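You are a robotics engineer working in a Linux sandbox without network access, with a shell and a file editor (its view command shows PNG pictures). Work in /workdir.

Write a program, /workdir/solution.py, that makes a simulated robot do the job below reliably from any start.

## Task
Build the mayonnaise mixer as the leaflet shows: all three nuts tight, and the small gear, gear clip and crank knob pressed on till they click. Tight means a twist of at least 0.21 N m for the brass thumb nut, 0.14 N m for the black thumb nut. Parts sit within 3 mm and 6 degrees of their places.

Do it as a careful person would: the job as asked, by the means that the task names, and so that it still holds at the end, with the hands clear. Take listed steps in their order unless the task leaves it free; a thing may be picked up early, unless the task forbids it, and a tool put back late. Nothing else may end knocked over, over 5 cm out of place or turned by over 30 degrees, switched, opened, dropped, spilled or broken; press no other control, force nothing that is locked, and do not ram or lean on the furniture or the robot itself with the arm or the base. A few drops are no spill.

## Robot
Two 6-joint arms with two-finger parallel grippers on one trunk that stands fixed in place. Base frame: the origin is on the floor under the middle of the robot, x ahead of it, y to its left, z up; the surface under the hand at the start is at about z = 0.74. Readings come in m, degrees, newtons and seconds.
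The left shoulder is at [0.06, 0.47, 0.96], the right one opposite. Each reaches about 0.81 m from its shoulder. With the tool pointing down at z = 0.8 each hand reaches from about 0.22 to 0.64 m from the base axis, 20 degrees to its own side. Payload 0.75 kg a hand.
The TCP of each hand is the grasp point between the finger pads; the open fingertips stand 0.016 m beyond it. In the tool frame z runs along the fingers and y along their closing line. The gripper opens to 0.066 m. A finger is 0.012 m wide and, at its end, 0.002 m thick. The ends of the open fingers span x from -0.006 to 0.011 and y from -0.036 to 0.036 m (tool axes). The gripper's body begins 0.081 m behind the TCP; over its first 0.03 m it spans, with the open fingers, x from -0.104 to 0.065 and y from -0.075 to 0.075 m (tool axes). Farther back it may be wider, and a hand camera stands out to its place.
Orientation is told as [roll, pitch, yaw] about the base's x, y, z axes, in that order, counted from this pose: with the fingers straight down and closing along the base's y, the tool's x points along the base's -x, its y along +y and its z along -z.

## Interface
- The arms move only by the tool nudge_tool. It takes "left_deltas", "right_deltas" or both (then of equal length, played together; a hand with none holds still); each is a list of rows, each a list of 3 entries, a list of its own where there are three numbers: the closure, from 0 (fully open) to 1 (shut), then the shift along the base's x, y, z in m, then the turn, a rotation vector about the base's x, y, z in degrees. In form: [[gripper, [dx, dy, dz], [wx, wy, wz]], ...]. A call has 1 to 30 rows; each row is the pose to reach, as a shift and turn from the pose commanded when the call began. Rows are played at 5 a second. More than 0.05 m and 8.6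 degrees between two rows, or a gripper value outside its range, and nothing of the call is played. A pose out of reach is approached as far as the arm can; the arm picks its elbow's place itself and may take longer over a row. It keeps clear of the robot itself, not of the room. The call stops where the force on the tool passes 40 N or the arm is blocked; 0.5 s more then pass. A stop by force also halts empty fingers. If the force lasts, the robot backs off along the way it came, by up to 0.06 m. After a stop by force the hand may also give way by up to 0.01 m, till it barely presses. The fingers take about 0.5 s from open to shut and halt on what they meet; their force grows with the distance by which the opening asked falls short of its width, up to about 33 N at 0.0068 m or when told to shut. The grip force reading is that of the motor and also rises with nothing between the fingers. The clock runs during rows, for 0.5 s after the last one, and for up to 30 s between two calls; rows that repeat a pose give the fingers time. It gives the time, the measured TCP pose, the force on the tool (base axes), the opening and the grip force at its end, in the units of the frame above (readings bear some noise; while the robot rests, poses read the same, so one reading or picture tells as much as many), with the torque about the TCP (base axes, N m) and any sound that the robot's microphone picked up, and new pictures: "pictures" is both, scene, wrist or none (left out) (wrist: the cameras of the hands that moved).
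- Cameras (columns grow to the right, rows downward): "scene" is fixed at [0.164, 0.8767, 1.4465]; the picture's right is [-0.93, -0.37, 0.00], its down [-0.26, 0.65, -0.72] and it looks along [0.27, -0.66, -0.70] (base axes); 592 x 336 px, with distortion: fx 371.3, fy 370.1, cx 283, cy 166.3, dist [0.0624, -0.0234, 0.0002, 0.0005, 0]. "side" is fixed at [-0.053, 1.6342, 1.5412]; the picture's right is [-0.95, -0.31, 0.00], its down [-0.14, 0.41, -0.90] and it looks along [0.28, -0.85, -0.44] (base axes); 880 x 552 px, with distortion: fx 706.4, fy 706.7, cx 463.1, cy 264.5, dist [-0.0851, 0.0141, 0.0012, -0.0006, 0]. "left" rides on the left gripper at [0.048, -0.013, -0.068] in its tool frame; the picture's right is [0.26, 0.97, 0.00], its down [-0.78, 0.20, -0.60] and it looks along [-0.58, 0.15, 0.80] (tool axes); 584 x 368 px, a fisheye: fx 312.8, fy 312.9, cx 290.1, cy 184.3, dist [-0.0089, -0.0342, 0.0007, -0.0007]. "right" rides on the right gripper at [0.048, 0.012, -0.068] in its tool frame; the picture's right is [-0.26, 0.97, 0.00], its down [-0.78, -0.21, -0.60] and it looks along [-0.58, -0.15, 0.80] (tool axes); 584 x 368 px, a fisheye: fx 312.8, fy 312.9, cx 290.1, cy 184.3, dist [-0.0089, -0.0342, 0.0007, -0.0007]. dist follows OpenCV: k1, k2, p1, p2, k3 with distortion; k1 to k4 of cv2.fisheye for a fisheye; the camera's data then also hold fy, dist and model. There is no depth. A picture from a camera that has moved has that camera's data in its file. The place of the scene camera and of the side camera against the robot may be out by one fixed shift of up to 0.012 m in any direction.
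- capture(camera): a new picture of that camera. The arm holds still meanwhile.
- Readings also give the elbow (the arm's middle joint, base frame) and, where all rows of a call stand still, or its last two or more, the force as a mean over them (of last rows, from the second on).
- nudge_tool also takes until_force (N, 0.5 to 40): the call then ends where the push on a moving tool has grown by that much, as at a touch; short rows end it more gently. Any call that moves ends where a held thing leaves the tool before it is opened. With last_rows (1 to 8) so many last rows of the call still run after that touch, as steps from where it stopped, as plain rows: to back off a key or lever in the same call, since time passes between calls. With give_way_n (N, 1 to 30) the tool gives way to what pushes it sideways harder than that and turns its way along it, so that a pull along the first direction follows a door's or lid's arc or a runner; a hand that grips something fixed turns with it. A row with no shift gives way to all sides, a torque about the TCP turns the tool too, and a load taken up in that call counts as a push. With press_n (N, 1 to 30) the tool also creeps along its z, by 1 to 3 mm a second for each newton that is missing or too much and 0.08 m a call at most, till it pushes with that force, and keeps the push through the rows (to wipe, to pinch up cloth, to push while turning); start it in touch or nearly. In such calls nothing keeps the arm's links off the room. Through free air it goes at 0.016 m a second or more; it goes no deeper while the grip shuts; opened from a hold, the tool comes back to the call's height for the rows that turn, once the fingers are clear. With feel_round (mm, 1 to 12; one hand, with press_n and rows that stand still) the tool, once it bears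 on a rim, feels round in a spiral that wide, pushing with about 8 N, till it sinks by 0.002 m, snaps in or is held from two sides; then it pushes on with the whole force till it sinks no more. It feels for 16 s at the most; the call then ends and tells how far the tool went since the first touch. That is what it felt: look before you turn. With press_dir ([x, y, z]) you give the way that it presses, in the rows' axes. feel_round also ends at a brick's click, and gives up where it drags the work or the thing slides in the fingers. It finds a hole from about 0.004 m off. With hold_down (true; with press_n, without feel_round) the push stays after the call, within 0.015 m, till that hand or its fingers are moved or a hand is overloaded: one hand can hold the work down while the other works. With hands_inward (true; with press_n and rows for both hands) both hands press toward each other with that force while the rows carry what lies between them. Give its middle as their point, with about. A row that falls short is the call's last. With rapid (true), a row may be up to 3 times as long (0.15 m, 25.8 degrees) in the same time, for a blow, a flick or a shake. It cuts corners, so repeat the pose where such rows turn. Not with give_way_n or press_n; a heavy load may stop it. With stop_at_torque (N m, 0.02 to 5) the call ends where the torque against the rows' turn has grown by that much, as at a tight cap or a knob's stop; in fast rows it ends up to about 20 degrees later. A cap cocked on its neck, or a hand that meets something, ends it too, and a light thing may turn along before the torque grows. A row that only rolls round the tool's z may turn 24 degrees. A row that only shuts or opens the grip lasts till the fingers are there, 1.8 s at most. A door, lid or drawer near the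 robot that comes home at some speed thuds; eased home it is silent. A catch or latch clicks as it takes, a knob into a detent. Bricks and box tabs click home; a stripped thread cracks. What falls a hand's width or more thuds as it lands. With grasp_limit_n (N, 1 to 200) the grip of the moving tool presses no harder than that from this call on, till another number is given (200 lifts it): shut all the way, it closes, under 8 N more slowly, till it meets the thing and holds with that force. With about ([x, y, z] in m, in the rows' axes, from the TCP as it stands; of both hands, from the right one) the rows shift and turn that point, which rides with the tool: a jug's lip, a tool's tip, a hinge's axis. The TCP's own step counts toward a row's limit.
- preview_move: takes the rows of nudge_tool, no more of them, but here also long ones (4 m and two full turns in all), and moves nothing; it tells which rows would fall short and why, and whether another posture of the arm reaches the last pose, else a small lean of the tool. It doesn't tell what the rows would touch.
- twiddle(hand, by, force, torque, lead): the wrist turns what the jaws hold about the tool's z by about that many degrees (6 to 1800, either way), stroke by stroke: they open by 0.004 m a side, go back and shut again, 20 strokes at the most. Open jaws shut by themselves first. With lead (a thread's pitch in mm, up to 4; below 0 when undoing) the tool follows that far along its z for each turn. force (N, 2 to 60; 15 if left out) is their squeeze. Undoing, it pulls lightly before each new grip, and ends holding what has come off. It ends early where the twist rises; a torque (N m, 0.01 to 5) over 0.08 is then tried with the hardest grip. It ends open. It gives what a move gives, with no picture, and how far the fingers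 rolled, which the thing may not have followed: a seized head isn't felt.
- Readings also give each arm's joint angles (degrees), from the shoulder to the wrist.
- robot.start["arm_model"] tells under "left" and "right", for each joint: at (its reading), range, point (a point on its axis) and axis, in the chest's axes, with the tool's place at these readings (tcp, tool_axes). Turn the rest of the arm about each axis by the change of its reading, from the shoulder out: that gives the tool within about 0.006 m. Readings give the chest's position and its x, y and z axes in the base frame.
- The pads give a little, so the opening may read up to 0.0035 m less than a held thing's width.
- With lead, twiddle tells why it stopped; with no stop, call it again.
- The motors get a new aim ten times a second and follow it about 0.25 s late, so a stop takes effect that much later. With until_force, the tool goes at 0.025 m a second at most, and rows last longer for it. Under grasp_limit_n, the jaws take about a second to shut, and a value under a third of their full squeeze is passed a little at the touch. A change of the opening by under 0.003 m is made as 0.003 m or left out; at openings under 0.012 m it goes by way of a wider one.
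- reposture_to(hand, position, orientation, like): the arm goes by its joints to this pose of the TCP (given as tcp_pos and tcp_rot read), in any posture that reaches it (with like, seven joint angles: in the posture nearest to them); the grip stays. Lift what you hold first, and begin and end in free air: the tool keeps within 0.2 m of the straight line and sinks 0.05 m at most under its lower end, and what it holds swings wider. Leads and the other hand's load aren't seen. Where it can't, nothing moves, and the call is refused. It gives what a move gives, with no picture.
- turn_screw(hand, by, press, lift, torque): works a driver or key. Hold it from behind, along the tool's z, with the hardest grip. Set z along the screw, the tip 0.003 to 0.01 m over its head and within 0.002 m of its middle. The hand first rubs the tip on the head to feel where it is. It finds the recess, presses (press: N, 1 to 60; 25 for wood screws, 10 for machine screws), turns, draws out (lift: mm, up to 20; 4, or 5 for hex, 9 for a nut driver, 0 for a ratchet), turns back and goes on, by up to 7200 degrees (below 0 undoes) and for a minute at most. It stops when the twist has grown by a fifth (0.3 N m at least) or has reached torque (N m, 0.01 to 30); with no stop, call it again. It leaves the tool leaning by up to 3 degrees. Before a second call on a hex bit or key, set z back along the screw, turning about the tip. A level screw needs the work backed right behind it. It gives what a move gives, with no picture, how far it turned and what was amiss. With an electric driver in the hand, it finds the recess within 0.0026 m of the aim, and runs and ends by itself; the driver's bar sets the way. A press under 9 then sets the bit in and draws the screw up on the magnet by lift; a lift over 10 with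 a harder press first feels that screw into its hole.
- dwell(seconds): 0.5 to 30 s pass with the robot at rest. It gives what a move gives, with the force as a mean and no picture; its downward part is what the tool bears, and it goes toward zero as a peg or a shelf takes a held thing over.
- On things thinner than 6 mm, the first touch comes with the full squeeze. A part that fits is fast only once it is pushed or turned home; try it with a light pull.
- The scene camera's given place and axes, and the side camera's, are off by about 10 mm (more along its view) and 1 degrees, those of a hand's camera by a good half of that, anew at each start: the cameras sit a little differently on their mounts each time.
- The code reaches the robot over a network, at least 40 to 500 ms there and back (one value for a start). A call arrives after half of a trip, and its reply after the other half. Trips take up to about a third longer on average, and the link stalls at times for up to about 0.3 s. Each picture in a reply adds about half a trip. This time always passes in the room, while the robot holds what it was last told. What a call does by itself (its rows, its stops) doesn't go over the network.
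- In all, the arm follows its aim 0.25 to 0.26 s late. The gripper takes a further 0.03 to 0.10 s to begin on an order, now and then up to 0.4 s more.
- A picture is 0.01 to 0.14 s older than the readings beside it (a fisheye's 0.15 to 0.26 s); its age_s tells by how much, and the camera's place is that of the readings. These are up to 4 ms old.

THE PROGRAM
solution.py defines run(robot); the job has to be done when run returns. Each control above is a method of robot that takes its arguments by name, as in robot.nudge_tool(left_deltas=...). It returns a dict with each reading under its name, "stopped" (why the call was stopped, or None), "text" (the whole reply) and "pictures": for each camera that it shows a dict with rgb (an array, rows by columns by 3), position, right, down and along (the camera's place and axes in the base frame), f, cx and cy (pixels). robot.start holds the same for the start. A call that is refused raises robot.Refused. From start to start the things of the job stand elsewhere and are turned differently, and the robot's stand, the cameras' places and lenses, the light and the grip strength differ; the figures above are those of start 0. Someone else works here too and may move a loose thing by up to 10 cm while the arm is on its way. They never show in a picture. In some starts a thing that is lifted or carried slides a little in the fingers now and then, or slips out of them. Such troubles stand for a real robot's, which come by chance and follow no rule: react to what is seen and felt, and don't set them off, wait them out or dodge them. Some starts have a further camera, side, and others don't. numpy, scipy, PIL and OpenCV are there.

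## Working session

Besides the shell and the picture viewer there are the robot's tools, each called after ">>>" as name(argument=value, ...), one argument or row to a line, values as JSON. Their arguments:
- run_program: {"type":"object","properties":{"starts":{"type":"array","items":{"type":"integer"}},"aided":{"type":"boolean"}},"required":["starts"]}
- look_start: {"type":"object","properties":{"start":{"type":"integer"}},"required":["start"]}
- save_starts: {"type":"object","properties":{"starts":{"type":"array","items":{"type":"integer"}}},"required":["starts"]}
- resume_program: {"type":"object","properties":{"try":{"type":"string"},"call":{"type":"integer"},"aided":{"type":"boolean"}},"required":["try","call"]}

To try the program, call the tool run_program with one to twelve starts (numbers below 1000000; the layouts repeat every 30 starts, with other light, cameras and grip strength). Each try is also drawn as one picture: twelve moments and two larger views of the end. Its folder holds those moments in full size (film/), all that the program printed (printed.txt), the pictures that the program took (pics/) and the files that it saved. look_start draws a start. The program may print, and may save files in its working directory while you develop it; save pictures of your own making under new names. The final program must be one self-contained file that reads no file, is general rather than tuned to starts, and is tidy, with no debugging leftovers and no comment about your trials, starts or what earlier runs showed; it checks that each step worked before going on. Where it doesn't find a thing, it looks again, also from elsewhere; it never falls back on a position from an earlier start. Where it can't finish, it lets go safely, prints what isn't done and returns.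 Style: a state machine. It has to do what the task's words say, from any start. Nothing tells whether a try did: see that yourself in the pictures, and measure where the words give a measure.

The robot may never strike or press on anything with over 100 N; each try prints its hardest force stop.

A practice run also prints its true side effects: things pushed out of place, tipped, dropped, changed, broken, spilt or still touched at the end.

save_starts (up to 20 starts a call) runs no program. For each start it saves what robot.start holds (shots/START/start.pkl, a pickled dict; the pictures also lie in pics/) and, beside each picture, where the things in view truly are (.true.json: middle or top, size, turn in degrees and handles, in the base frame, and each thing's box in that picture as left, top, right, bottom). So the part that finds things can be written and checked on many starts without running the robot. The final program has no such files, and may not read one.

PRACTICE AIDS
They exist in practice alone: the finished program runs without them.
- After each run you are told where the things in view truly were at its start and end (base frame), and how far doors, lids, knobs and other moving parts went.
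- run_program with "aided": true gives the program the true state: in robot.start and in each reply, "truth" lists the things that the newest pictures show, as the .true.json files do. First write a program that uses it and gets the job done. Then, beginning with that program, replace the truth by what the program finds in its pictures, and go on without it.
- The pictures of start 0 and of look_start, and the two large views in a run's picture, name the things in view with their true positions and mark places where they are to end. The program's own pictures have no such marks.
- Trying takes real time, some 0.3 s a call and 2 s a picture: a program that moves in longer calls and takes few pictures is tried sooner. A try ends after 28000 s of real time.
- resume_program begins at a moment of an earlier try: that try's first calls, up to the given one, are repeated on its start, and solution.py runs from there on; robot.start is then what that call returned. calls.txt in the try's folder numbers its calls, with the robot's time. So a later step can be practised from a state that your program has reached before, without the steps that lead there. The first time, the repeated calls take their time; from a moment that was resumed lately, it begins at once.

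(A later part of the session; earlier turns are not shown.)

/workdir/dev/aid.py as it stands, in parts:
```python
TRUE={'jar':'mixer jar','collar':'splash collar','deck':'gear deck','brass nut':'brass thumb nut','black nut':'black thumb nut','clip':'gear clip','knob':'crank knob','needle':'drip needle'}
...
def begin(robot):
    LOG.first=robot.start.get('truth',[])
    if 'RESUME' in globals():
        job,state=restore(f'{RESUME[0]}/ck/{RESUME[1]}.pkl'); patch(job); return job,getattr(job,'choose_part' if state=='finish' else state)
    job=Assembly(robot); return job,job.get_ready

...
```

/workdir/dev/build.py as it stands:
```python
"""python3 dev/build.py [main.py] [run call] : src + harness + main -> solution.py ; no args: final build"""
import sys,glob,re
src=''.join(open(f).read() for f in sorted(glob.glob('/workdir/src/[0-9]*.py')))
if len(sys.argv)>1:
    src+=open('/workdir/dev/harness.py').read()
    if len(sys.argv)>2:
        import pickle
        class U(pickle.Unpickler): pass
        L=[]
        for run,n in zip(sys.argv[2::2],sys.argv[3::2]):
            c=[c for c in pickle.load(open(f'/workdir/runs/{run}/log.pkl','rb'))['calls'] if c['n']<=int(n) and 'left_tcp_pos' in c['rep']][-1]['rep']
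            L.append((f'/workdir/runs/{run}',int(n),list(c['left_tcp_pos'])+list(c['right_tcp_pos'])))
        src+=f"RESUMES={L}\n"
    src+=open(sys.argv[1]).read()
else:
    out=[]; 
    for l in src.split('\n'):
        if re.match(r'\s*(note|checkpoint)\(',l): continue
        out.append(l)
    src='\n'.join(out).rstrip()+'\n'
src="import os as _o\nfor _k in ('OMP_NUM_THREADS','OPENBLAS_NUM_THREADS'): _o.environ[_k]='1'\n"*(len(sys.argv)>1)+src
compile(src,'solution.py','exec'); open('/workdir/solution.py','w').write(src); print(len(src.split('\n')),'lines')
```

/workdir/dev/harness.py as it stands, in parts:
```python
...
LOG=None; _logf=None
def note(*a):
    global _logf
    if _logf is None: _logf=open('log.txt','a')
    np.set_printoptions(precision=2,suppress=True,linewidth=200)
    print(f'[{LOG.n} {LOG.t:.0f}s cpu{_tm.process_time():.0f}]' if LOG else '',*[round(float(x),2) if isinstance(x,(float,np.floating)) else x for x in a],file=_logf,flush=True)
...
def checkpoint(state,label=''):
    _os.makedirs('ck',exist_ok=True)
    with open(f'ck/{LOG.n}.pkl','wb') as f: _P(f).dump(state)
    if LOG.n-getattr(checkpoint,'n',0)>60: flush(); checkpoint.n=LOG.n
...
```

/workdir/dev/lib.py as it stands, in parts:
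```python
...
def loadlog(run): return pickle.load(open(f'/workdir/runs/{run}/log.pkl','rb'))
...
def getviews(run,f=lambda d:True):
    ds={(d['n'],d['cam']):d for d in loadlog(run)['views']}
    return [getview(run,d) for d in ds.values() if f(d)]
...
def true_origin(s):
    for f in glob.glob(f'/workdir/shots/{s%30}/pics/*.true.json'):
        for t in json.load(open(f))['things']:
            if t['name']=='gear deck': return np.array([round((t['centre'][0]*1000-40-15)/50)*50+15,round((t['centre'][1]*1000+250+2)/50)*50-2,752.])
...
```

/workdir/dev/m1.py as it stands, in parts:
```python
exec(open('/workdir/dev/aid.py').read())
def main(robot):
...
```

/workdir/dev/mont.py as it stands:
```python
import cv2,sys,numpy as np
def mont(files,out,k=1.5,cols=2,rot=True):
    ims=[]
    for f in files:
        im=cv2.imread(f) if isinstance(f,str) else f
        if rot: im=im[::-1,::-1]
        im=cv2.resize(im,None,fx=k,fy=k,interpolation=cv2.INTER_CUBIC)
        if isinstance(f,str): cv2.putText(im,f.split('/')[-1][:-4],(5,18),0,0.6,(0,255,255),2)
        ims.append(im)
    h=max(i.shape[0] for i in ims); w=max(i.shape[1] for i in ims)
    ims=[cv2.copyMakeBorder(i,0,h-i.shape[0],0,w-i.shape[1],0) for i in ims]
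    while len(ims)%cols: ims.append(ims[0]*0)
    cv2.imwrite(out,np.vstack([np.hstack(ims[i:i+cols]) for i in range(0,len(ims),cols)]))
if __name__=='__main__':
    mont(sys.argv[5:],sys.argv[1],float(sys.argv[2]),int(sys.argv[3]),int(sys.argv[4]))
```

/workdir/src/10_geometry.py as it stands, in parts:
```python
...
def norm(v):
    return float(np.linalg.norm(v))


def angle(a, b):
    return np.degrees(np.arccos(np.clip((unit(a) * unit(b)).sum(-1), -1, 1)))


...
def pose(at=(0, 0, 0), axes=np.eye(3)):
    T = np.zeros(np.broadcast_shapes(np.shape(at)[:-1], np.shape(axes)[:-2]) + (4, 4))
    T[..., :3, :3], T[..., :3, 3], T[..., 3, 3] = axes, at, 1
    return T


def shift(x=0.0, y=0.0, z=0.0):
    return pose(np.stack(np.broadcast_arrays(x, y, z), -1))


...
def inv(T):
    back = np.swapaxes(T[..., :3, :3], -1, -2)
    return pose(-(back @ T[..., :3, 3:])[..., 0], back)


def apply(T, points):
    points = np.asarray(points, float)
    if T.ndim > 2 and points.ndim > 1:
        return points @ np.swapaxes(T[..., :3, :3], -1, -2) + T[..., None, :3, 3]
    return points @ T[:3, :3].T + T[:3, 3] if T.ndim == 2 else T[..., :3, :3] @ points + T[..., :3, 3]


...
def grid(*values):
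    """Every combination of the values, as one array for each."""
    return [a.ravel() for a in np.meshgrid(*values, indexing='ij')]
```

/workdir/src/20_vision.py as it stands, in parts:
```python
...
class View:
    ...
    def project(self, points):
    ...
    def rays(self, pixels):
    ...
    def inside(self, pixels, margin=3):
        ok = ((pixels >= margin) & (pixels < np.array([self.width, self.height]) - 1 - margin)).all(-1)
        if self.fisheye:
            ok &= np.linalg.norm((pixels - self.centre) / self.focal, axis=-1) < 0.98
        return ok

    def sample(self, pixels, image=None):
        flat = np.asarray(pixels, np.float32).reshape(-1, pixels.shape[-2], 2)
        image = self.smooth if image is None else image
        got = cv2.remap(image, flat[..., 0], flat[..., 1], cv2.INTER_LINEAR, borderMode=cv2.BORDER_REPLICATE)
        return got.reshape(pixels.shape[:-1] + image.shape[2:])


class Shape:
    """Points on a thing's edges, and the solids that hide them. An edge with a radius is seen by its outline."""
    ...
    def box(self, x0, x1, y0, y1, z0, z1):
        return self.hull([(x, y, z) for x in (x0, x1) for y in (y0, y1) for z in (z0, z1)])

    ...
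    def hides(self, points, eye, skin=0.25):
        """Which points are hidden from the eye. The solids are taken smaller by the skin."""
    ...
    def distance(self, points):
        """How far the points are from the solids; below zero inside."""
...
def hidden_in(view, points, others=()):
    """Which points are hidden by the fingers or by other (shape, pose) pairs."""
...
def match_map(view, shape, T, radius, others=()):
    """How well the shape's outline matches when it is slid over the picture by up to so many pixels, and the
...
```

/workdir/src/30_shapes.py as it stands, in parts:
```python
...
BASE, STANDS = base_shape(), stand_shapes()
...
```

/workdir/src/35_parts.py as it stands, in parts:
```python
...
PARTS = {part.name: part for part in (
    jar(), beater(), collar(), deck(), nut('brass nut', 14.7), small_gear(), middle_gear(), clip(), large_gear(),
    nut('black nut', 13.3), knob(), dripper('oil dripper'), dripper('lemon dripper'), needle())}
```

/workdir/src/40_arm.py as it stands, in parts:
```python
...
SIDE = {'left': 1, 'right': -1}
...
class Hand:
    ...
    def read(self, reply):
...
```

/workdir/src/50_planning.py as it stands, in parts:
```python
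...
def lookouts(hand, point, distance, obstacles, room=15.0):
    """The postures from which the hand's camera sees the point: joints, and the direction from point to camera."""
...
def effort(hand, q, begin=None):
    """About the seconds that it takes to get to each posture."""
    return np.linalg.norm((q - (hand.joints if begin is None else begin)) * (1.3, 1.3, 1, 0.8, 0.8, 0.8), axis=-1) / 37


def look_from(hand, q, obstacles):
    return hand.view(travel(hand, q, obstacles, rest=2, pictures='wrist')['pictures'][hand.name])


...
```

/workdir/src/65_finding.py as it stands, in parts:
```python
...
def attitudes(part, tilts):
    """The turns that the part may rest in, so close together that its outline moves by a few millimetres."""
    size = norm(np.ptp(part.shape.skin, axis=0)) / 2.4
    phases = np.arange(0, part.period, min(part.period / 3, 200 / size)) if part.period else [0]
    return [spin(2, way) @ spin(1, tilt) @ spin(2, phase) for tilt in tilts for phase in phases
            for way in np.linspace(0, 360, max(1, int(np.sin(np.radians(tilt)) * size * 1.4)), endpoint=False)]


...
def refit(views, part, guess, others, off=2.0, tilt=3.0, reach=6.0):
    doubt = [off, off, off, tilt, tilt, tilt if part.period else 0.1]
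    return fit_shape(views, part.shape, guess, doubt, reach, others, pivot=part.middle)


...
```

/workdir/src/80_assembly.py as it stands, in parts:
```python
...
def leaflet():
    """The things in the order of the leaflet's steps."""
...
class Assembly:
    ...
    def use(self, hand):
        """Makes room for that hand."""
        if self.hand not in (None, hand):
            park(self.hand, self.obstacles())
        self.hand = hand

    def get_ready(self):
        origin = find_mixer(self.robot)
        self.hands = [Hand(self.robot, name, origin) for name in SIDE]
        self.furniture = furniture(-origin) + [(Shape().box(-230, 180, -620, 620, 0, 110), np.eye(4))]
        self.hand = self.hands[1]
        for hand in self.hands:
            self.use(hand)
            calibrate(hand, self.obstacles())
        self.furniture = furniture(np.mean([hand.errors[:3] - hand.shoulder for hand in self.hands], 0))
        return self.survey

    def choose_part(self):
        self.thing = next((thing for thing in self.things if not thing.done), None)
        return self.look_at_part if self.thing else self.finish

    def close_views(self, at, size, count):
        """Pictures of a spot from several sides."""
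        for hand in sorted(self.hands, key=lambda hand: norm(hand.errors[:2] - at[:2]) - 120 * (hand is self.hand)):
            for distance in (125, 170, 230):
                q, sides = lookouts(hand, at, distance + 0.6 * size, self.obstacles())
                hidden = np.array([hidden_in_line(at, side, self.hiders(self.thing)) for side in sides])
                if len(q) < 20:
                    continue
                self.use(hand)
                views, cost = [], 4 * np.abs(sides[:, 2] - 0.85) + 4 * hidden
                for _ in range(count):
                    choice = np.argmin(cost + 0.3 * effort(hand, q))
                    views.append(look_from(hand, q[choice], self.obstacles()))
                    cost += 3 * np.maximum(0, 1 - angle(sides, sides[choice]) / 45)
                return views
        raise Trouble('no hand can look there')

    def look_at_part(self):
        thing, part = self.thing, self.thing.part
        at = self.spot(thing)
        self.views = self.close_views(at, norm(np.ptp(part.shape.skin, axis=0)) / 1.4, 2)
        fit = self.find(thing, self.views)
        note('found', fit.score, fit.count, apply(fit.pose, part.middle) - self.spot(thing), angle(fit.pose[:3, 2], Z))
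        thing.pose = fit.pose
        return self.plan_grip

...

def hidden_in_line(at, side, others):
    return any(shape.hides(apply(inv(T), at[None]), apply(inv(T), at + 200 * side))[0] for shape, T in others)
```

```bash
cd /workdir && df -h . | tail -1; du -sh runs; free -m | head -2; cat dev/m_close.py | head -40; ls runs/017_start16 runs/017_start16/pics | head -24; python3 - <<'E'
exec(open('/workdir/dev/lib.py').read())
R={}
for s in range(30):
    O=true_origin(s); tr={}
    for f in glob.glob(f'/workdir/shots/{s}/pics/*.true.json'):
        for t in json.load(open(f))['things']: tr[(t['name'],tuple(t['centre']))]=t
    for t in tr.values(): R.setdefault(t['name'],[]).append(np.array(t['centre'])*1000-O)
for n,v in R.items(): v=np.array(v); print(n.ljust(18),len(v),v.min(0),v.max(0))
print(t)
E
```

```text
/dev/vda        252G  2.3G   79G   3% /
667M	runs
               total        used        free      shared  buff/cache   available
Mem:            3984         292        3560          13         354        3692
def truth_things(origin):
    out=[]
    for name,ts in LOG.truth.items():
        for t in ts: out.append((name,np.array(t['centre'])*1000-origin,np.array(t['size'])*1000,t))
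    return out
def main(robot):
    origin=find_mixer(robot); hands={n:Hand(robot,n,origin) for n in SIDE}
    d=LOG.truth['gear deck'][0]['centre']; O=np.array([round((d[0]*1000-55)/50)*50+15,round((d[1]*1000+252)/50)*50-2,752.])
    rough=[(ROOM,np.eye(4)),(Shape().box(-170,130,-400,400,0,100),np.eye(4))]
    things=truth_things(O)
    obst=[(ROOM,np.eye(4))]+[(Shape().tube(max(sz[:2])/2 if n!='gear deck' else 90,-20,t['foot_top_z'][1]*1000-752,c[:2]),np.eye(4)) for n,c,sz,t in things]
    park(hands['right'],rough)
    for hn in ('left','right'):
        h=hands[hn]; LOG.tag='cal'
        calibrate(h,rough)
        note(hn,'root error',h.errors[:3]-(h.shoulder-O))
        for rd,cam,sp in h.sightings: note('  res',twist(cam,h.tool_at(rd+h.errors[3:9])@h.mount))
        for n,c,sz,t in sorted(things,key=lambda x:x[1][1]*SIDE[hn]):
            if (c[1]>30)!=(hn=='left'): continue
            LOG.tag=(n,c)
            q,dirs=lookouts(h,c,125+0.55*max(sz),obst,14)
            if len(q)==0: q,dirs=lookouts(h,c,175+0.55*max(sz),obst,14)
            if len(q)==0: note('no lookout',n); continue
            used=[]
            for k in range(4):
                cost=effort(h,q)*0.25+(8*(1-dirs[:,2]) if k==0 else 3*dirs[:,2])
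                for u in used: cost=cost+3*np.maximum(0,1-angle(dirs,u)/70)
                i=cost.argmin(); used.append(dirs[i]); look_from(h,q[i],obst)
        LOG.tag='settle'
        rng=np.random.default_rng(1)
        for k in range(6):
            p=np.array([rng.uniform(-60,0),SIDE[hn]*rng.uniform(20,90),rng.uniform(165,200)])
            way,lean=heading(p-h.errors[:3]),np.arange(0,50,5)
            Ts=pose(p)@spin(2,way)@spin(1,180-lean)@spin(2,rng.uniform(-90,90)); q=h.joints_for(Ts); i=np.argmax(h.margin(q)>4)
            travel(h,h.joints_for(shift(z=25)@Ts[i]),obst); h.straight_to(Ts[i]); e0=twist(Ts[i],h.tool); n0=LOG.n
            r=h.settle(Ts[i],(0,0,20),0.4,Z,8); note('settle',lean[i],e0,'calls',LOG.n-n0,r,twist(Ts[i],h.tool))
            sight_mixer(h,h.view(),BASE)
        park(h,obst)
    checkpoint(hands)
runs/017_start16:
calls.txt
ck
film
film.png
log.pkl
log.txt
my
pics
printed.txt
solution.py

runs/017_start16/pics:
000_left.json
000_left.png
000_right.json
000_right.png
000_scene.json
000_scene.png
000_side.json
000_side.png
002_left.json
002_left.png
003_left.json
mixer jar          30 [ 17. 181.  37.] [ 96. 242.  37.]
beater             30 [-151.  137.   56.] [-53. 212.  58.]
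splash collar      30 [-45. 318.   1.] [129. 440.   7.]
gear deck          30 [  39. -250.   33.] [  40. -250.   33.]
middle gear        30 [  41. -442.   -7.] [ 257. -186.    5.]
large gear         30 [-146. -415.    8.] [  -6. -162.   11.]
oil dripper        30 [-179.  245.    2.] [122. 483.  27.]
drip needle        60 [-184.  247.   -6.] [141. 537.  18.]
lemon dripper      30 [-150.  250.    2.] [ 57. 453.  26.]
brass thumb nut    60 [-184. -411.   -2.] [ 24. -82.   7.]
small gear         30 [  38. -430.   -2.] [171.  42.  10.]
gear clip          30 [-130.  -88.    7.] [-98. 101.   7.]
black thumb nut    30 [-128.  -39.    7.] [-107.   33.    7.]
crank knob         30 [-131.   44.   10.] [-17. 139.  29.]
{'name': 'crank knob', 'centre': [0.356, 0.009, 0.763], 'size': [0.023, 0.023, 0.052], 'yaw': 54.0, 'tilt': 85, 'foot_top_z': [0.749, 0.776], 'box': [90, -35, 156, 28]}
```

```bash
cd /workdir && python3 - <<'E'
import re
p='src/80_assembly.py'; s=open(p).read()
a=s.index("    def close_views"); b=s.index("    def look_at_part")
s=s[:a]+'''    def look_at(self, at, distance, count=1, steepness=0.85, but=None):
        """Pictures of a spot from several sides, as near to that distance as a hand can get."""
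        obstacles, hiders = self.obstacles(), self.hiders(but)
        for further in (0, 45, 105, 180):
            for hand in sorted(self.hands, key=lambda hand: norm(hand.errors[:2] - at[:2]) - 120 * (hand is self.hand)):
                q, sides = lookouts(hand, at, distance + further, obstacles)
                if len(q) < 20:
                    continue
                self.use(hand)
                hidden = np.any([shape.hides(apply(inv(T), at + 200 * sides), apply(inv(T), at)) for shape, T in hiders], 0)
                views, cost = [], 5 * np.abs(sides[:, 2] - steepness) + 4 * hidden
                for _ in range(count):
                    choice = np.argmin(cost + 0.3 * effort(hand, q))
                    views.append(look_from(hand, q[choice], obstacles))
                    cost += 3 * np.maximum(0, 1 - angle(sides, sides[choice]) / 45)
                return views
        return []

    def sweep_table(self):
        """Pictures of the tray and of the table round it."""
        rows = np.linspace(-480, 540, 9)[::-SIDE[self.hand.name]]
        return [view for k, y in enumerate(rows) for x in (-100, 110)[::(-1) ** k]
                for view in self.look_at(np.array([x, y, 0]), 260, steepness=1.0)]

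'''+s[b:]
s=s.replace("self.close_views(at, norm(np.ptp(part.shape.skin, axis=0)) / 1.4, 2)","self.look_at(at, 125 + 0.43 * norm(np.ptp(part.shape.skin, axis=0)), 2, but=thing)")
s=s[:s.index("def hidden_in_line")]
s=s.replace("[(Shape().box(-230, 180, -620, 620, 0, 110), np.eye(4))]","[(Shape().box(-230, 200, -700, 750, 0, 110), np.eye(4))]")
open(p,'w').write(s)
E
cat > dev/m_data.py <<'E'
exec(open('/workdir/dev/aid.py').read())
def main(robot):
    job,state=begin(robot)
    LOG.tag='cal'; job.get_ready(); clean=job.furniture
    job.furniture=clean+[(Shape().box(-230, 200, -700, 750, 0, 110), np.eye(4))]
    LOG.tag='survey'; job.sweep_table()
    job.furniture=clean+[(Shape().box(-230, 200, 560, 800, 0, 70), np.eye(4))]
    job.survey(); checkpoint((job,'choose_part'))
    for th in sorted(job.things,key=lambda t:-t.pose[1,3]):
        at=job.spot(th); LOG.tag=(job.things.index(th),th.part.name,at)
        note(th.part.name,at,len(job.look_at(at,125+0.43*norm(np.ptp(th.part.shape.skin,axis=0)),2,but=th)))
    checkpoint((job,'choose_part'))
E
python3 dev/build.py dev/m_data.py
```

```text
1552 lines
```

>>> run_program(
  starts=[30,31,32,33,34,35],
  aided=true,
)

```text
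start 30: the program ran to its end; ended at 251 s after 77 calls; force stops 0; side effects: none; picture: runs/018_start30/film.png
truly, at the start (base frame, m): mixer jar middle [0.525, 0.238, 0.789], turned -90.0 degrees; beater middle [0.336, 0.233, 0.808], turned 26.0 degrees; splash collar middle [0.545, 0.384, 0.759], turned -7.0 degrees; gear deck middle [0.504, -0.202, 0.785], turned -90.0 degrees; middle gear middle [0.506, -0.262, 0.757], turned 103.0 degrees; large gear middle [0.321, -0.149, 0.763], turned -94.0 degrees; oil dripper middle [0.439, 0.346, 0.778], turned 125.0 degrees; drip needle middle [0.434, 0.469, 0.746], turned 47.0 degrees; lemon dripper middle [0.387, 0.407, 0.778], turned -72.0 degrees; drip needle middle [0.417, 0.585, 0.746], turned 17.0 degrees; brass thumb nut middle [0.3, -0.275, 0.759], turned -39.0 degrees; brass thumb nut middle [0.489, -0.363, 0.75], turned 66.0 degrees; small gear middle [0.545, -0.124, 0.762], turned -90.0 degrees; gear clip middle [0.34, -0.017, 0.759], turned -90.0 degrees; black thumb nut middle [0.34, 0.048, 0.759], turned -90.0 degrees; crank knob middle [0.349, 0.092, 0.762], turned 117.0 degrees
truly, at the end (base frame, m): mixer jar middle [0.525, 0.238, 0.789], turned -90.0 degrees; beater middle [0.336, 0.233, 0.808], turned 26.0 degrees; splash collar middle [0.545, 0.384, 0.759], turned -7.0 degrees; gear deck middle [0.504, -0.202, 0.785], turned -90.0 degrees; middle gear middle [0.506, -0.262, 0.757], turned 103.0 degrees; large gear middle [0.321, -0.149, 0.763], turned -94.0 degrees; oil dripper middle [0.439, 0.346, 0.778], turned 125.0 degrees; drip needle middle [0.434, 0.469, 0.746], turned 47.0 degrees; lemon dripper middle [0.387, 0.407, 0.778], turned -72.0 degrees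; drip needle middle [0.417, 0.585, 0.746], turned 17.0 degrees; brass thumb nut middle [0.3, -0.275, 0.759], turned -39.0 degrees; brass thumb nut middle [0.489, -0.363, 0.75], turned 66.0 degrees; small gear middle [0.545, -0.124, 0.762], turned -90.0 degrees; gear clip middle [0.34, -0.017, 0.759], turned -90.0 degrees; black thumb nut middle [0.34, 0.048, 0.759], turned -90.0 degrees; crank knob middle [0.349, 0.092, 0.762], turned 117.0 degrees

start 31: the program ran to its end; ended at 267 s after 77 calls; force stops 0; side effects: none; picture: runs/018_start31/film.png
truly, at the start (base frame, m): mixer jar middle [0.575, 0.138, 0.789], turned -90.0 degrees; beater middle [0.374, 0.113, 0.808], turned 111.0 degrees; splash collar middle [0.612, 0.306, 0.759], turned -25.0 degrees; gear deck middle [0.555, -0.302, 0.785], turned -90.0 degrees; middle gear middle [0.564, -0.35, 0.757], turned 147.0 degrees; large gear middle [0.399, -0.242, 0.763], turned -90.0 degrees; oil dripper middle [0.441, 0.34, 0.778], turned 109.0 degrees; drip needle middle [0.512, 0.317, 0.758], turned -53.0 degrees; lemon dripper middle [0.388, 0.252, 0.778], turned -123.0 degrees; drip needle middle [0.483, 0.201, 0.758], turned 136.0 degrees; brass thumb nut middle [0.354, -0.158, 0.759], turned 64.0 degrees; brass thumb nut middle [0.412, -0.443, 0.759], turned -180.0 degrees; small gear middle [0.595, -0.224, 0.762], turned -90.0 degrees; gear clip middle [0.39, -0.117, 0.759], turned -90.0 degrees; black thumb nut middle [0.39, -0.052, 0.759], turned -90.0 degrees; crank knob middle [0.39, 0.013, 0.781], turned -90.0 degrees
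truly, at the end (base frame, m): mixer jar middle [0.575, 0.138, 0.789], turned -90.0 degrees; beater middle [0.374, 0.113, 0.808], turned 111.0 degrees; splash collar middle [0.612, 0.306, 0.759], turned -25.0 degrees; gear deck middle [0.555, -0.302, 0.785], turned -90.0 degrees; middle gear middle [0.564, -0.35, 0.757], turned 147.0 degrees; large gear middle [0.399, -0.242, 0.763], turned -90.0 degrees; oil dripper middle [0.441, 0.34, 0.778], turned 109.0 degrees; drip needle middle [0.512, 0.317, 0.758], turned -53.0 degrees; lemon dripper middle [0.388, 0.252, 0.778], turned -123.0 degrees; drip needle middle [0.483, 0.201, 0.758], turned 136.0 degrees; brass thumb nut middle [0.354, -0.158, 0.759], turned 64.0 degrees; brass thumb nut middle [0.412, -0.443, 0.759], turned -180.0 degrees; small gear middle [0.595, -0.224, 0.762], turned -90.0 degrees; gear clip middle [0.39, -0.117, 0.759], turned -90.0 degrees; black thumb nut middle [0.39, -0.052, 0.759], turned -90.0 degrees; crank knob middle [0.39, 0.013, 0.781], turned -90.0 degrees

start 32: the program ran to its end; ended at 248 s after 74 calls; force stops 0; side effects: none; picture: runs/018_start32/film.png
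truly, at the start (base frame, m): mixer jar middle [0.532, 0.145, 0.789], turned 171.0 degrees; beater middle [0.38, 0.154, 0.808], turned -86.0 degrees; splash collar middle [0.626, 0.317, 0.757], turned 57.0 degrees; gear deck middle [0.555, -0.302, 0.785], turned -90.0 degrees; middle gear middle [0.584, -0.423, 0.757], turned 96.0 degrees; large gear middle [0.392, -0.343, 0.763], turned 83.0 degrees; oil dripper middle [0.482, 0.386, 0.766], turned -13.0 degrees; drip needle middle [0.482, 0.342, 0.757], turned 60.0 degrees; lemon dripper middle [0.416, 0.221, 0.778], turned 180.0 degrees; drip needle middle [0.381, 0.327, 0.758], turned 38.0 degrees; brass thumb nut middle [0.346, -0.146, 0.759], turned 95.0 degrees; brass thumb nut middle [0.349, -0.436, 0.759], turned 129.0 degrees; small gear middle [0.595, -0.224, 0.762], turned -90.0 degrees; gear clip middle [0.39, -0.117, 0.759], turned -90.0 degrees; black thumb nut middle [0.39, -0.052, 0.759], turned -90.0 degrees; crank knob middle [0.396, 0.076, 0.762], turned -6.0 degrees
truly, at the end (base frame, m): mixer jar middle [0.532, 0.145, 0.789], turned 171.0 degrees; beater middle [0.38, 0.154, 0.808], turned -86.0 degrees; splash collar middle [0.626, 0.317, 0.757], turned 57.0 degrees; gear deck middle [0.555, -0.302, 0.785], turned -90.0 degrees; middle gear middle [0.584, -0.423, 0.757], turned 96.0 degrees; large gear middle [0.392, -0.343, 0.763], turned 83.0 degrees; oil dripper middle [0.482, 0.386, 0.766], turned -13.0 degrees; drip needle middle [0.482, 0.342, 0.757], turned 60.0 degrees; lemon dripper middle [0.416, 0.221, 0.778], turned 180.0 degrees; drip needle middle [0.381, 0.327, 0.758], turned 38.0 degrees; brass thumb nut middle [0.346, -0.146, 0.759], turned 95.0 degrees; brass thumb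 nut middle [0.349, -0.436, 0.759], turned 129.0 degrees; small gear middle [0.595, -0.224, 0.762], turned -90.0 degrees; gear clip middle [0.39, -0.117, 0.759], turned -90.0 degrees; black thumb nut middle [0.39, -0.052, 0.759], turned -90.0 degrees; crank knob middle [0.396, 0.076, 0.762], turned -6.0 degrees

start 33: the program ran to its end; ended at 260 s after 76 calls; force stops 0; side effects: none; picture: runs/018_start33/film.png
truly, at the start (base frame, m): mixer jar middle [0.495, 0.182, 0.789], turned -6.0 degrees; beater middle [0.343, 0.159, 0.808], turned 159.0 degrees; splash collar middle [0.587, 0.34, 0.755], turned -80.0 degrees; gear deck middle [0.505, -0.302, 0.785], turned -90.0 degrees; middle gear middle [0.668, -0.434, 0.745], turned 31.0 degrees; large gear middle [0.349, -0.242, 0.763], turned -90.0 degrees; oil dripper middle [0.413, 0.408, 0.754], turned 10.0 degrees; drip needle middle [0.297, 0.279, 0.755], turned -116.0 degrees; lemon dripper middle [0.343, 0.365, 0.766], turned 131.0 degrees; drip needle middle [0.501, 0.392, 0.746], turned 41.0 degrees; brass thumb nut middle [0.299, -0.38, 0.759], turned -149.0 degrees; brass thumb nut middle [0.313, -0.163, 0.759], turned 83.0 degrees; small gear middle [0.545, -0.224, 0.762], turned -90.0 degrees; gear clip middle [0.356, -0.139, 0.759], turned 43.0 degrees; black thumb nut middle [0.34, -0.052, 0.759], turned -90.0 degrees; crank knob middle [0.376, 0.081, 0.762], turned -178.0 degrees
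truly, at the end (base frame, m): mixer jar middle [0.495, 0.182, 0.789], turned -6.0 degrees; beater middle [0.343, 0.159, 0.808], turned 159.0 degrees; splash collar middle [0.587, 0.34, 0.755], turned -80.0 degrees; gear deck middle [0.505, -0.302, 0.785], turned -90.0 degrees; middle gear middle [0.668, -0.434, 0.745], turned 31.0 degrees; large gear middle [0.349, -0.242, 0.763], turned -90.0 degrees; oil dripper middle [0.413, 0.408, 0.754], turned 10.0 degrees; drip needle middle [0.297, 0.279, 0.755], turned -116.0 degrees; lemon dripper middle [0.343, 0.365, 0.766], turned 131.0 degrees; drip needle middle [0.501, 0.392, 0.746], turned 41.0 degrees; brass thumb nut middle [0.299, -0.38, 0.759], turned -149.0 degrees; brass thumb nut middle [0.313, -0.163, 0.759], turned 83.0 degrees; small gear middle [0.545, -0.224, 0.762], turned -90.0 degrees; gear clip middle [0.356, -0.139, 0.759], turned 43.0 degrees; black thumb nut middle [0.34, -0.052, 0.759], turned -90.0 degrees; crank knob middle [0.376, 0.081, 0.762], turned -178.0 degrees

start 34: the program ran to its end; ended at 264 s after 76 calls; force stops 0; side effects: none; picture: runs/018_start34/film.png
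truly, at the start (base frame, m): mixer jar middle [0.575, 0.138, 0.789], turned -90.0 degrees; beater middle [0.436, 0.147, 0.808], turned -76.0 degrees; splash collar middle [0.619, 0.291, 0.759], turned 38.0 degrees; gear deck middle [0.554, -0.302, 0.785], turned -90.0 degrees; middle gear middle [0.648, -0.304, 0.757], turned 45.0 degrees; large gear middle [0.399, -0.242, 0.763], turned -90.0 degrees; oil dripper middle [0.481, 0.339, 0.778], turned -15.0 degrees; drip needle middle [0.358, 0.209, 0.758], turned -25.0 degrees; lemon dripper middle [0.388, 0.369, 0.766], turned 117.0 degrees; drip needle middle [0.365, 0.324, 0.758], turned -17.0 degrees; brass thumb nut middle [0.369, -0.318, 0.759], turned 17.0 degrees; brass thumb nut middle [0.518, -0.439, 0.759], turned 115.0 degrees; small gear middle [0.667, -0.155, 0.75], turned 16.0 degrees; gear clip middle [0.41, -0.093, 0.759], turned 75.0 degrees; black thumb nut middle [0.39, -0.052, 0.759], turned -90.0 degrees; crank knob middle [0.418, 0.023, 0.763], turned 16.0 degrees
truly, at the end (base frame, m): mixer jar middle [0.575, 0.138, 0.789], turned -90.0 degrees; beater middle [0.436, 0.147, 0.808], turned -76.0 degrees; splash collar middle [0.619, 0.291, 0.759], turned 38.0 degrees; gear deck middle [0.554, -0.302, 0.785], turned -90.0 degrees; middle gear middle [0.648, -0.304, 0.757], turned 45.0 degrees; large gear middle [0.399, -0.242, 0.763], turned -90.0 degrees; oil dripper middle [0.481, 0.339, 0.778], turned -15.0 degrees; drip needle middle [0.358, 0.209, 0.758], turned -25.0 degrees; lemon dripper middle [0.388, 0.369, 0.766], turned 117.0 degrees; drip needle middle [0.365, 0.324, 0.758], turned -17.0 degrees; brass thumb nut middle [0.369, -0.318, 0.759], turned 17.0 degrees; brass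 thumb nut middle [0.518, -0.439, 0.759], turned 115.0 degrees; small gear middle [0.667, -0.155, 0.75], turned 16.0 degrees; gear clip middle [0.41, -0.093, 0.759], turned 75.0 degrees; black thumb nut middle [0.39, -0.052, 0.759], turned -90.0 degrees; crank knob middle [0.418, 0.023, 0.763], turned 16.0 degrees

start 35: the program ran to its end; ended at 243 s after 75 calls; force stops 0; side effects: none; picture: runs/018_start35/film.png
truly, at the start (base frame, m): mixer jar middle [0.525, 0.088, 0.789], turned -90.0 degrees; beater middle [0.385, 0.078, 0.808], turned -90.0 degrees; splash collar middle [0.56, 0.225, 0.759], turned -89.0 degrees; gear deck middle [0.505, -0.352, 0.785], turned -90.0 degrees; middle gear middle [0.561, -0.513, 0.753], turned -67.0 degrees; large gear middle [0.349, -0.292, 0.763], turned -90.0 degrees; oil dripper middle [0.41, 0.173, 0.779], turned -90.0 degrees; drip needle middle [0.31, 0.155, 0.758], turned -145.0 degrees; lemon dripper middle [0.417, 0.32, 0.766], turned -17.0 degrees; drip needle middle [0.606, 0.4, 0.746], turned 98.0 degrees; brass thumb nut middle [0.47, -0.485, 0.759], turned -143.0 degrees; brass thumb nut middle [0.415, -0.51, 0.753], turned -7.0 degrees; small gear middle [0.613, -0.145, 0.75], turned 156.0 degrees; gear clip middle [0.34, -0.167, 0.759], turned -90.0 degrees; black thumb nut middle [0.339, -0.069, 0.759], turned 109.0 degrees; crank knob middle [0.351, 0.012, 0.763], turned 70.0 degrees
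truly, at the end (base frame, m): mixer jar middle [0.525, 0.088, 0.789], turned -90.0 degrees; beater middle [0.385, 0.078, 0.808], turned -90.0 degrees; splash collar middle [0.56, 0.225, 0.759], turned -89.0 degrees; gear deck middle [0.505, -0.352, 0.785], turned -90.0 degrees; middle gear middle [0.561, -0.513, 0.753], turned -67.0 degrees; large gear middle [0.349, -0.292, 0.763], turned -90.0 degrees; oil dripper middle [0.41, 0.173, 0.779], turned -90.0 degrees; drip needle middle [0.31, 0.155, 0.758], turned -145.0 degrees; lemon dripper middle [0.417, 0.32, 0.766], turned -17.0 degrees; drip needle middle [0.606, 0.4, 0.746], turned 98.0 degrees; brass thumb nut middle [0.47, -0.485, 0.759], turned -143.0 degrees; brass thumb nut middle [0.415, -0.51, 0.753], turned -7.0 degrees; small gear middle [0.613, -0.145, 0.75], turned 156.0 degrees; gear clip middle [0.34, -0.167, 0.759], turned -90.0 degrees; black thumb nut middle [0.339, -0.069, 0.759], turned 109.0 degrees; crank knob middle [0.351, 0.012, 0.763], turned 70.0 degrees
```

```bash
cd /workdir && cat > dev/t.py <<'E'
exec(open('/workdir/dev/lib.py').read())
ims=[]
for run in ('018_start30','018_start33','018_start35'):
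    vs=getviews(run,lambda d:d['tag']=='survey')
    xs=np.arange(300,-240,-1.);ys=np.arange(700,-620,-1.)
    P=np.stack(np.broadcast_arrays(xs[:,None],ys[None,:],4.),-1)
    best=np.zeros(P.shape[:2]); im=np.zeros(P.shape,np.uint8); cnt=np.zeros(P.shape[:2])
    for v in vs:
        px=np.stack(np.meshgrid(np.arange(0,v.width,4.),np.arange(0,v.height,4.)),-1)
        hid=hidden_in(v,v.pose[:3,3]+300*v.rays(px).reshape(-1,3)).reshape(px.shape[:2]).astype(np.uint8)
        hid=cv2.resize(cv2.dilate(hid,np.ones((5,5))),(v.width,v.height)).astype(np.float32)
        uv=v.project(P); d=v.pose[:3,3]-P; w=v.inside(uv)*(v.sample(uv,hid)<.5)*d[...,2]**2/np.linalg.norm(d,axis=-1)**3
        im[w>best]=v.sample(uv)[w>best]; best=np.maximum(best,w); cnt+=w>1/700
    print([tuple(v.pose[:3,3].round().astype(int).tolist()) for v in vs])
    ims.append(im[:,:,::-1])
cv2.imwrite('v/a.png',np.vstack(ims))
E
python3 dev/t.py
```

```text
[(-112, -460, 258), (42, -480, 252), (52, -386, 252), (-76, -353, 259), (-100, -249, 256), (50, -255, 250), (50, -130, 253), (-88, -79, 258), (-107, 49, 258), (50, 67, 251), (88, 160, 260), (-80, 142, 256), (-90, 266, 261), (87, 287, 259), (91, 403, 259), (-79, 410, 260), (-98, 515, 259), (94, 530, 256)]
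[(-87, -461, 259), (91, -468, 258), (96, -371, 259), (-75, -354, 261), (-90, -245, 257), (89, -226, 260), (98, -115, 259), (-80, -86, 261), (-101, 6, 258), (55, -4, 250), (51, 190, 252), (-81, 170, 257), (-87, 265, 262), (88, 283, 258), (110, 393, 259), (-78, 399, 259), (-90, 522, 260), (86, 540, 257)]
[(-77, -480, 259), (93, -468, 257), (96, -372, 260), (-79, -352, 263), (-98, -249, 257), (91, -238, 259), (88, -105, 259), (-79, -87, 258), (-101, 5, 259), (55, -5, 251), (54, 192, 249), (-82, 145, 261), (-89, 266, 259), (89, 285, 259), (108, 391, 259), (-78, 402, 260), (-90, 519, 259), (88, 540, 259)]
```

View /workdir/v/a.png

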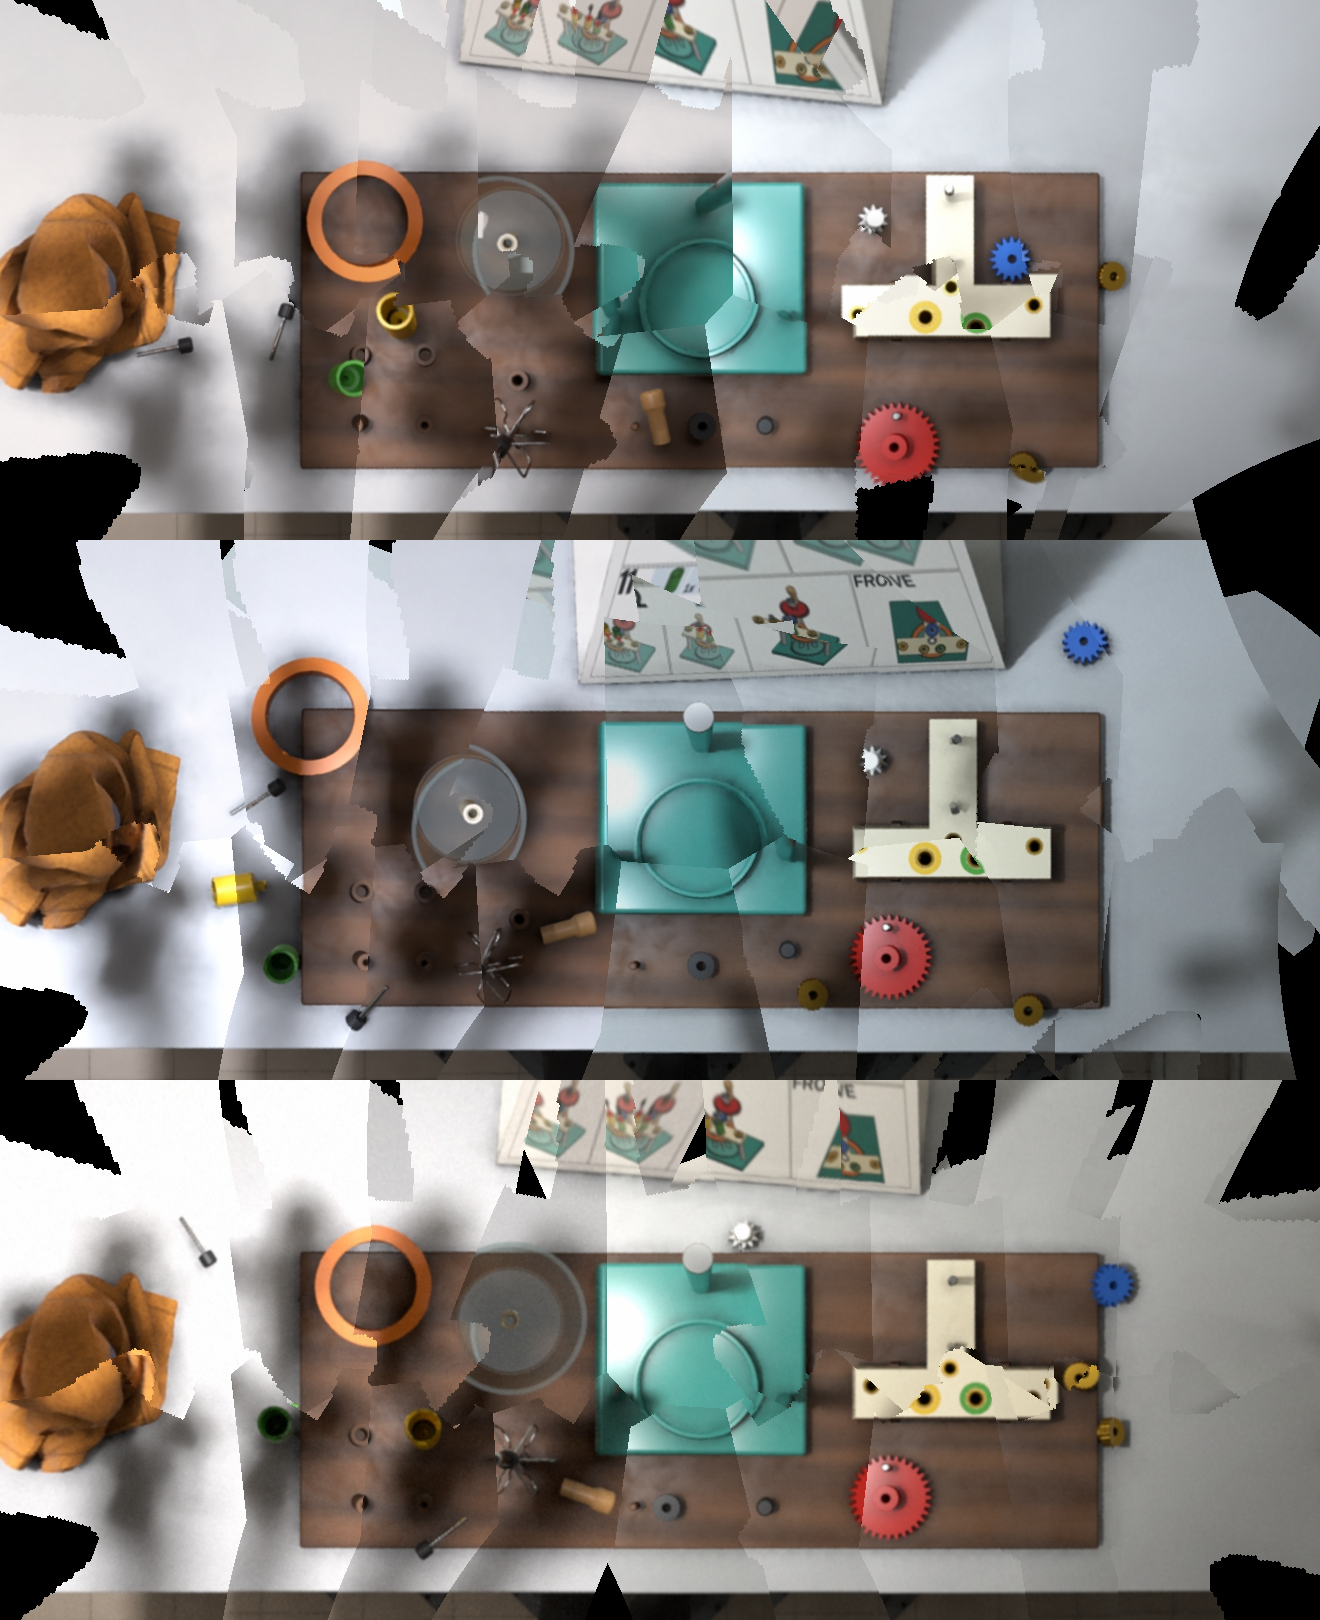

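```bash
cd /workdir && cat > dev/label.py <<'E'
"""label.py runs... : true poses (truth centre/tilt + search on close views) -> runs/X/labels.pkl"""
exec(open('/workdir/dev/lib.py').read())
exec(open('/workdir/dev/aid.py').read())
VERBOSE=False
for run in sys.argv[1:]:
    log=loadlog(run); st=int(run.split('start')[1]); O=true_origin(st); things=leaflet(); out=[]
    truth={c['n']:c['rep'].get('truth',[]) for c in log['calls']}
    line=[]
    for k,th in enumerate(things):
        vs=getviews(run,lambda d:isinstance(d['tag'],tuple) and d['tag'][0]==k); P=th.part; at=vs[0].d['tag'][2]
        ts=[t for v in vs for t in truth[v.n] if t['name']==TRUE.get(P.name,P.name)]
        t=min(ts,key=lambda t:norm(np.array(t['centre'])*1000-O-at)); c=np.array(t['centre'])*1000-O
        hid=[(s,np.eye(4)) for s in (BASE,*STANDS)]+[(PARTS['deck'].shape,shift(5,-250,12))]*(P.name!='deck')
        if P.name=='deck': f=refit(vs,P,shift(5,-250,12),hid,3,3,8)
        else:
            fs=[]
            for R in attitudes(P,[t['tilt']]):
                T=pose(c)@R@pose(-P.middle); fs.append((sum(match_map(v,P.shape,T,5,hid)[0].max() for v in vs),T))
            fs.sort(key=lambda x:-x[0]); f=max((refit(vs,P,T,hid,2,4,8) for _,T in fs[:6]),key=lambda f:f.score)
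        out.append(dict(name=P.name,pose=f.pose,score=f.score,centre=c,tilt=t['tilt'],foot=t['foot_top_z'][0]*1000-752))
        line.append(f"{f.score:.2f}/{t['tilt']}")
    pickle.dump(out,open(f'/workdir/runs/{run}/labels.pkl','wb')); print(st,*line)
E
export OMP_NUM_THREADS=1 OPENBLAS_NUM_THREADS=1; time (python3 dev/label.py 018_start30 018_start31 018_start32 & python3 dev/label.py 018_start33 018_start34 018_start35; wait)
cat > dev/t.py <<'E'
exec(open('/workdir/dev/lib.py').read())
def core(shape):
    lo,hi=shape.skin.min(0),shape.skin.max(0); step=max(1.0,norm(hi-lo)/40)
    P=np.column_stack(grid(*[np.arange(a,b,step) for a,b in zip(lo,hi)]))
    s=copy(shape); s.tubes=[t for t in shape.tubes if t[6]]
    P=P[s.distance(P)<-1.2]; return P[::1+len(P)//150]
C={n:core(p.shape) for n,p in PARTS.items()}; R={}
for st in range(30,36):
    run=f'018_start{st}'; lab=pickle.load(open(f'runs/{run}/labels.pkl','rb')); vs=getviews(run,lambda d:d['tag']=='survey')
    tab=np.column_stack([*grid(np.arange(-205,160,10.),np.arange(-600,520,10.)),np.full(37*112,-12.)]); tab=tab[(abs(tab[:,1])>425)|(tab[:,0]>145)|(tab[:,0]<-190)]
    tray=np.column_stack([*grid(np.arange(-160,120,10.),np.arange(-390,390,10.)),np.zeros(28*78)])
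    def samp(v,P):
        uv=v.project(P); ok=v.inside(uv)&(np.linalg.norm(P-v.pose[:3,3],axis=1)<360); ok[ok]=~hidden_in(v,P[ok]); return v.sample(uv[ok][None])[0] if ok.sum() else np.zeros((0,3))
    for cam in SIDE:
        w=np.median(np.vstack([samp(v,tab) for v in vs if v.d['cam']==cam]),0); 
        print(st,cam,w,[int(np.median(samp(v,tray)[:,0])) for v in vs if v.d['cam']==cam and len(samp(v,tray))>50])
        for v in vs:
            if v.d['cam']!=cam: continue
            for n,P in [(l['name'],apply(l['pose'],C[l['name']])) for l in lab]+[('tray',tray),('table',tab),('cloth',np.column_stack([*grid(np.arange(-40,40,5.),np.arange(600,680,5.)),np.full(256,20.)]))]:
                c=samp(v,P)
                if len(c)>min(0.8*len(P),100): c=(np.median(c,0)+4)/(w+4); R.setdefault(n,[]).append(np.r_[np.log(c[0]/c[1]),np.log(c[2]/c[1]),np.log(c.mean())])
for n,v in R.items(): print(n.ljust(14),len(v),*[np.percentile(np.array(v)[:,k],(3,50,97)) for k in range(3)])
E
python3 dev/t.py
```

```text
30 0.62/0 0.65/0 0.88/0 0.93/0 0.61/0 0.57/23 0.76/0 0.82/0 0.65/0 0.64/0 0.55/0 0.57/84 0.92/0 0.78/0 0.63/83 0.68/83
31 0.60/0 0.68/0 0.90/0 0.95/0 0.55/0 0.56/0 0.74/0 0.86/0 0.79/0 0.64/0 0.49/0 0.57/0 0.87/0 0.83/0 0.60/83 0.61/83
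32 0.60/0 0.62/0 0.90/13 0.91/0 0.72/0 0.62/0 0.72/0 0.85/0 0.84/0 0.62/0 0.60/0 0.62/84 0.85/0 0.79/0 0.45/80 0.54/83
33 0.66/0 0.63/0 0.89/10 0.94/0 0.61/0 0.60/0 0.70/0 0.82/0 0.77/0 0.64/0 0.44/0 0.64/84 0.70/90 0.77/0 0.68/83 0.61/106
34 0.57/0 0.63/0 0.87/0 0.82/0 0.51/0 0.61/0 0.65/0 0.85/7 0.73/0 0.62/0 0.63/0 0.65/85 0.91/0 0.78/0 0.54/83 0.60/83
35 0.53/0 0.56/0 0.83/0 0.83/0 0.62/0 0.54/57 0.61/0 0.66/23 0.52/0 0.55/0 0.36/0 0.51/85 0.88/0 0.75/0 0.59/83 0.51/83
30 left [220.19 216.92 218.52] [90, 72, 84, 104, 109, 93, 105, 109, 115]
30 right [168.52 172.65 177.6 ] [109, 130, 110, 106, 106, 109, 110, 104]
31 left [241.7  242.35 241.05] [106, 115, 107, 113, 121, 122, 122]
31 right [160.17 159.56 159.17] [103, 115, 111, 110, 113, 102, 99, 99, 106, 78]
32 left [213.62 216.66 220.15] [91, 112, 114, 95, 101, 123, 115]
32 right [145.96 151.16 150.05] [97, 102, 114, 94, 114, 96, 101, 94, 88, 72]
33 left [225.81 226.84 235.37] [95, 93, 99, 91, 128, 123]
33 right [135.32 143.67 149.31] [91, 105, 100, 91, 92, 87, 81, 88, 90, 73]
34 left [206.01 209.05 211.  ] [85, 128, 117, 93, 110, 87, 105]
34 right [162.91 175.62 183.1 ] [104, 112, 139, 98, 113, 116, 102, 91, 115, 77]
35 left [245.   243.1  243.71] [84, 103, 102, 107, 143, 133]
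35 right [141.29 140.76 137.27] [97, 94, 98, 97, 99, 91, 102, 89, 91]
jar            20 [-0.05  0.05  0.11] [-0.17 -0.15 -0.08] [-1.12 -0.61 -0.22]
clip           20 [-0.01  0.01  0.04] [-0.01  0.02  0.03] [-1.51 -0.94 -0.55]
black nut      19 [-0.01  0.    0.03] [-0.02  0.02  0.03] [-1.7  -0.73 -0.33]
knob           19 [0.2  0.25 0.29] [-0.45 -0.38 -0.32] [-0.91 -0.36  0.14]
tray           95 [-0.34  0.18  0.28] [-0.22 -0.14 -0.06] [-1.04 -0.58 -0.3 ]
beater         12 [0.05 0.13 0.26] [-0.19 -0.13 -0.01] [-2.16 -1.69 -1.14]
collar         15 [0.28 0.48 0.57] [-0.68 -0.53 -0.4 ] [-0.83 -0.45 -0.21]
oil dripper    26 [0.07 0.27 0.42] [-2.56 -1.52 -0.73] [-2.24 -0.88 -0.16]
lemon dripper  24 [-0.82 -0.55 -0.33] [-1.17 -0.91 -0.52] [-2.79 -1.36 -0.82]
needle         37 [-0.02  0.02  0.06] [-0.04  0.01  0.06] [-1.9  -1.37 -0.82]
table          65 [-0.01  0.    0.02] [-0.01 -0.    0.01] [-0.22 -0.    0.14]
cloth          24 [0.27 0.4  0.47] [-0.8  -0.67 -0.29] [-1.31 -0.75 -0.27]
brass nut      35 [0.21 0.28 0.31] [-1.31 -1.08 -0.91] [-1.27 -0.8  -0.02]
middle gear    23 [-0.64 -0.45 -0.1 ] [0.24 0.48 0.61] [-0.49 -0.18  0.12]
small gear     20 [-0.    0.03  0.04] [-0.05 -0.03  0.01] [-0.32  0.17  0.53]
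deck           10 [0.03 0.04 0.05] [-0.13 -0.11 -0.08] [0.18 0.3  0.43]
large gear     22 [0.65 1.36 1.48] [-0.19 -0.14 -0.  ] [-1.03 -0.59 -0.15]
real	0m11.242s
user	0m21.828s
sys	0m0.139s
```

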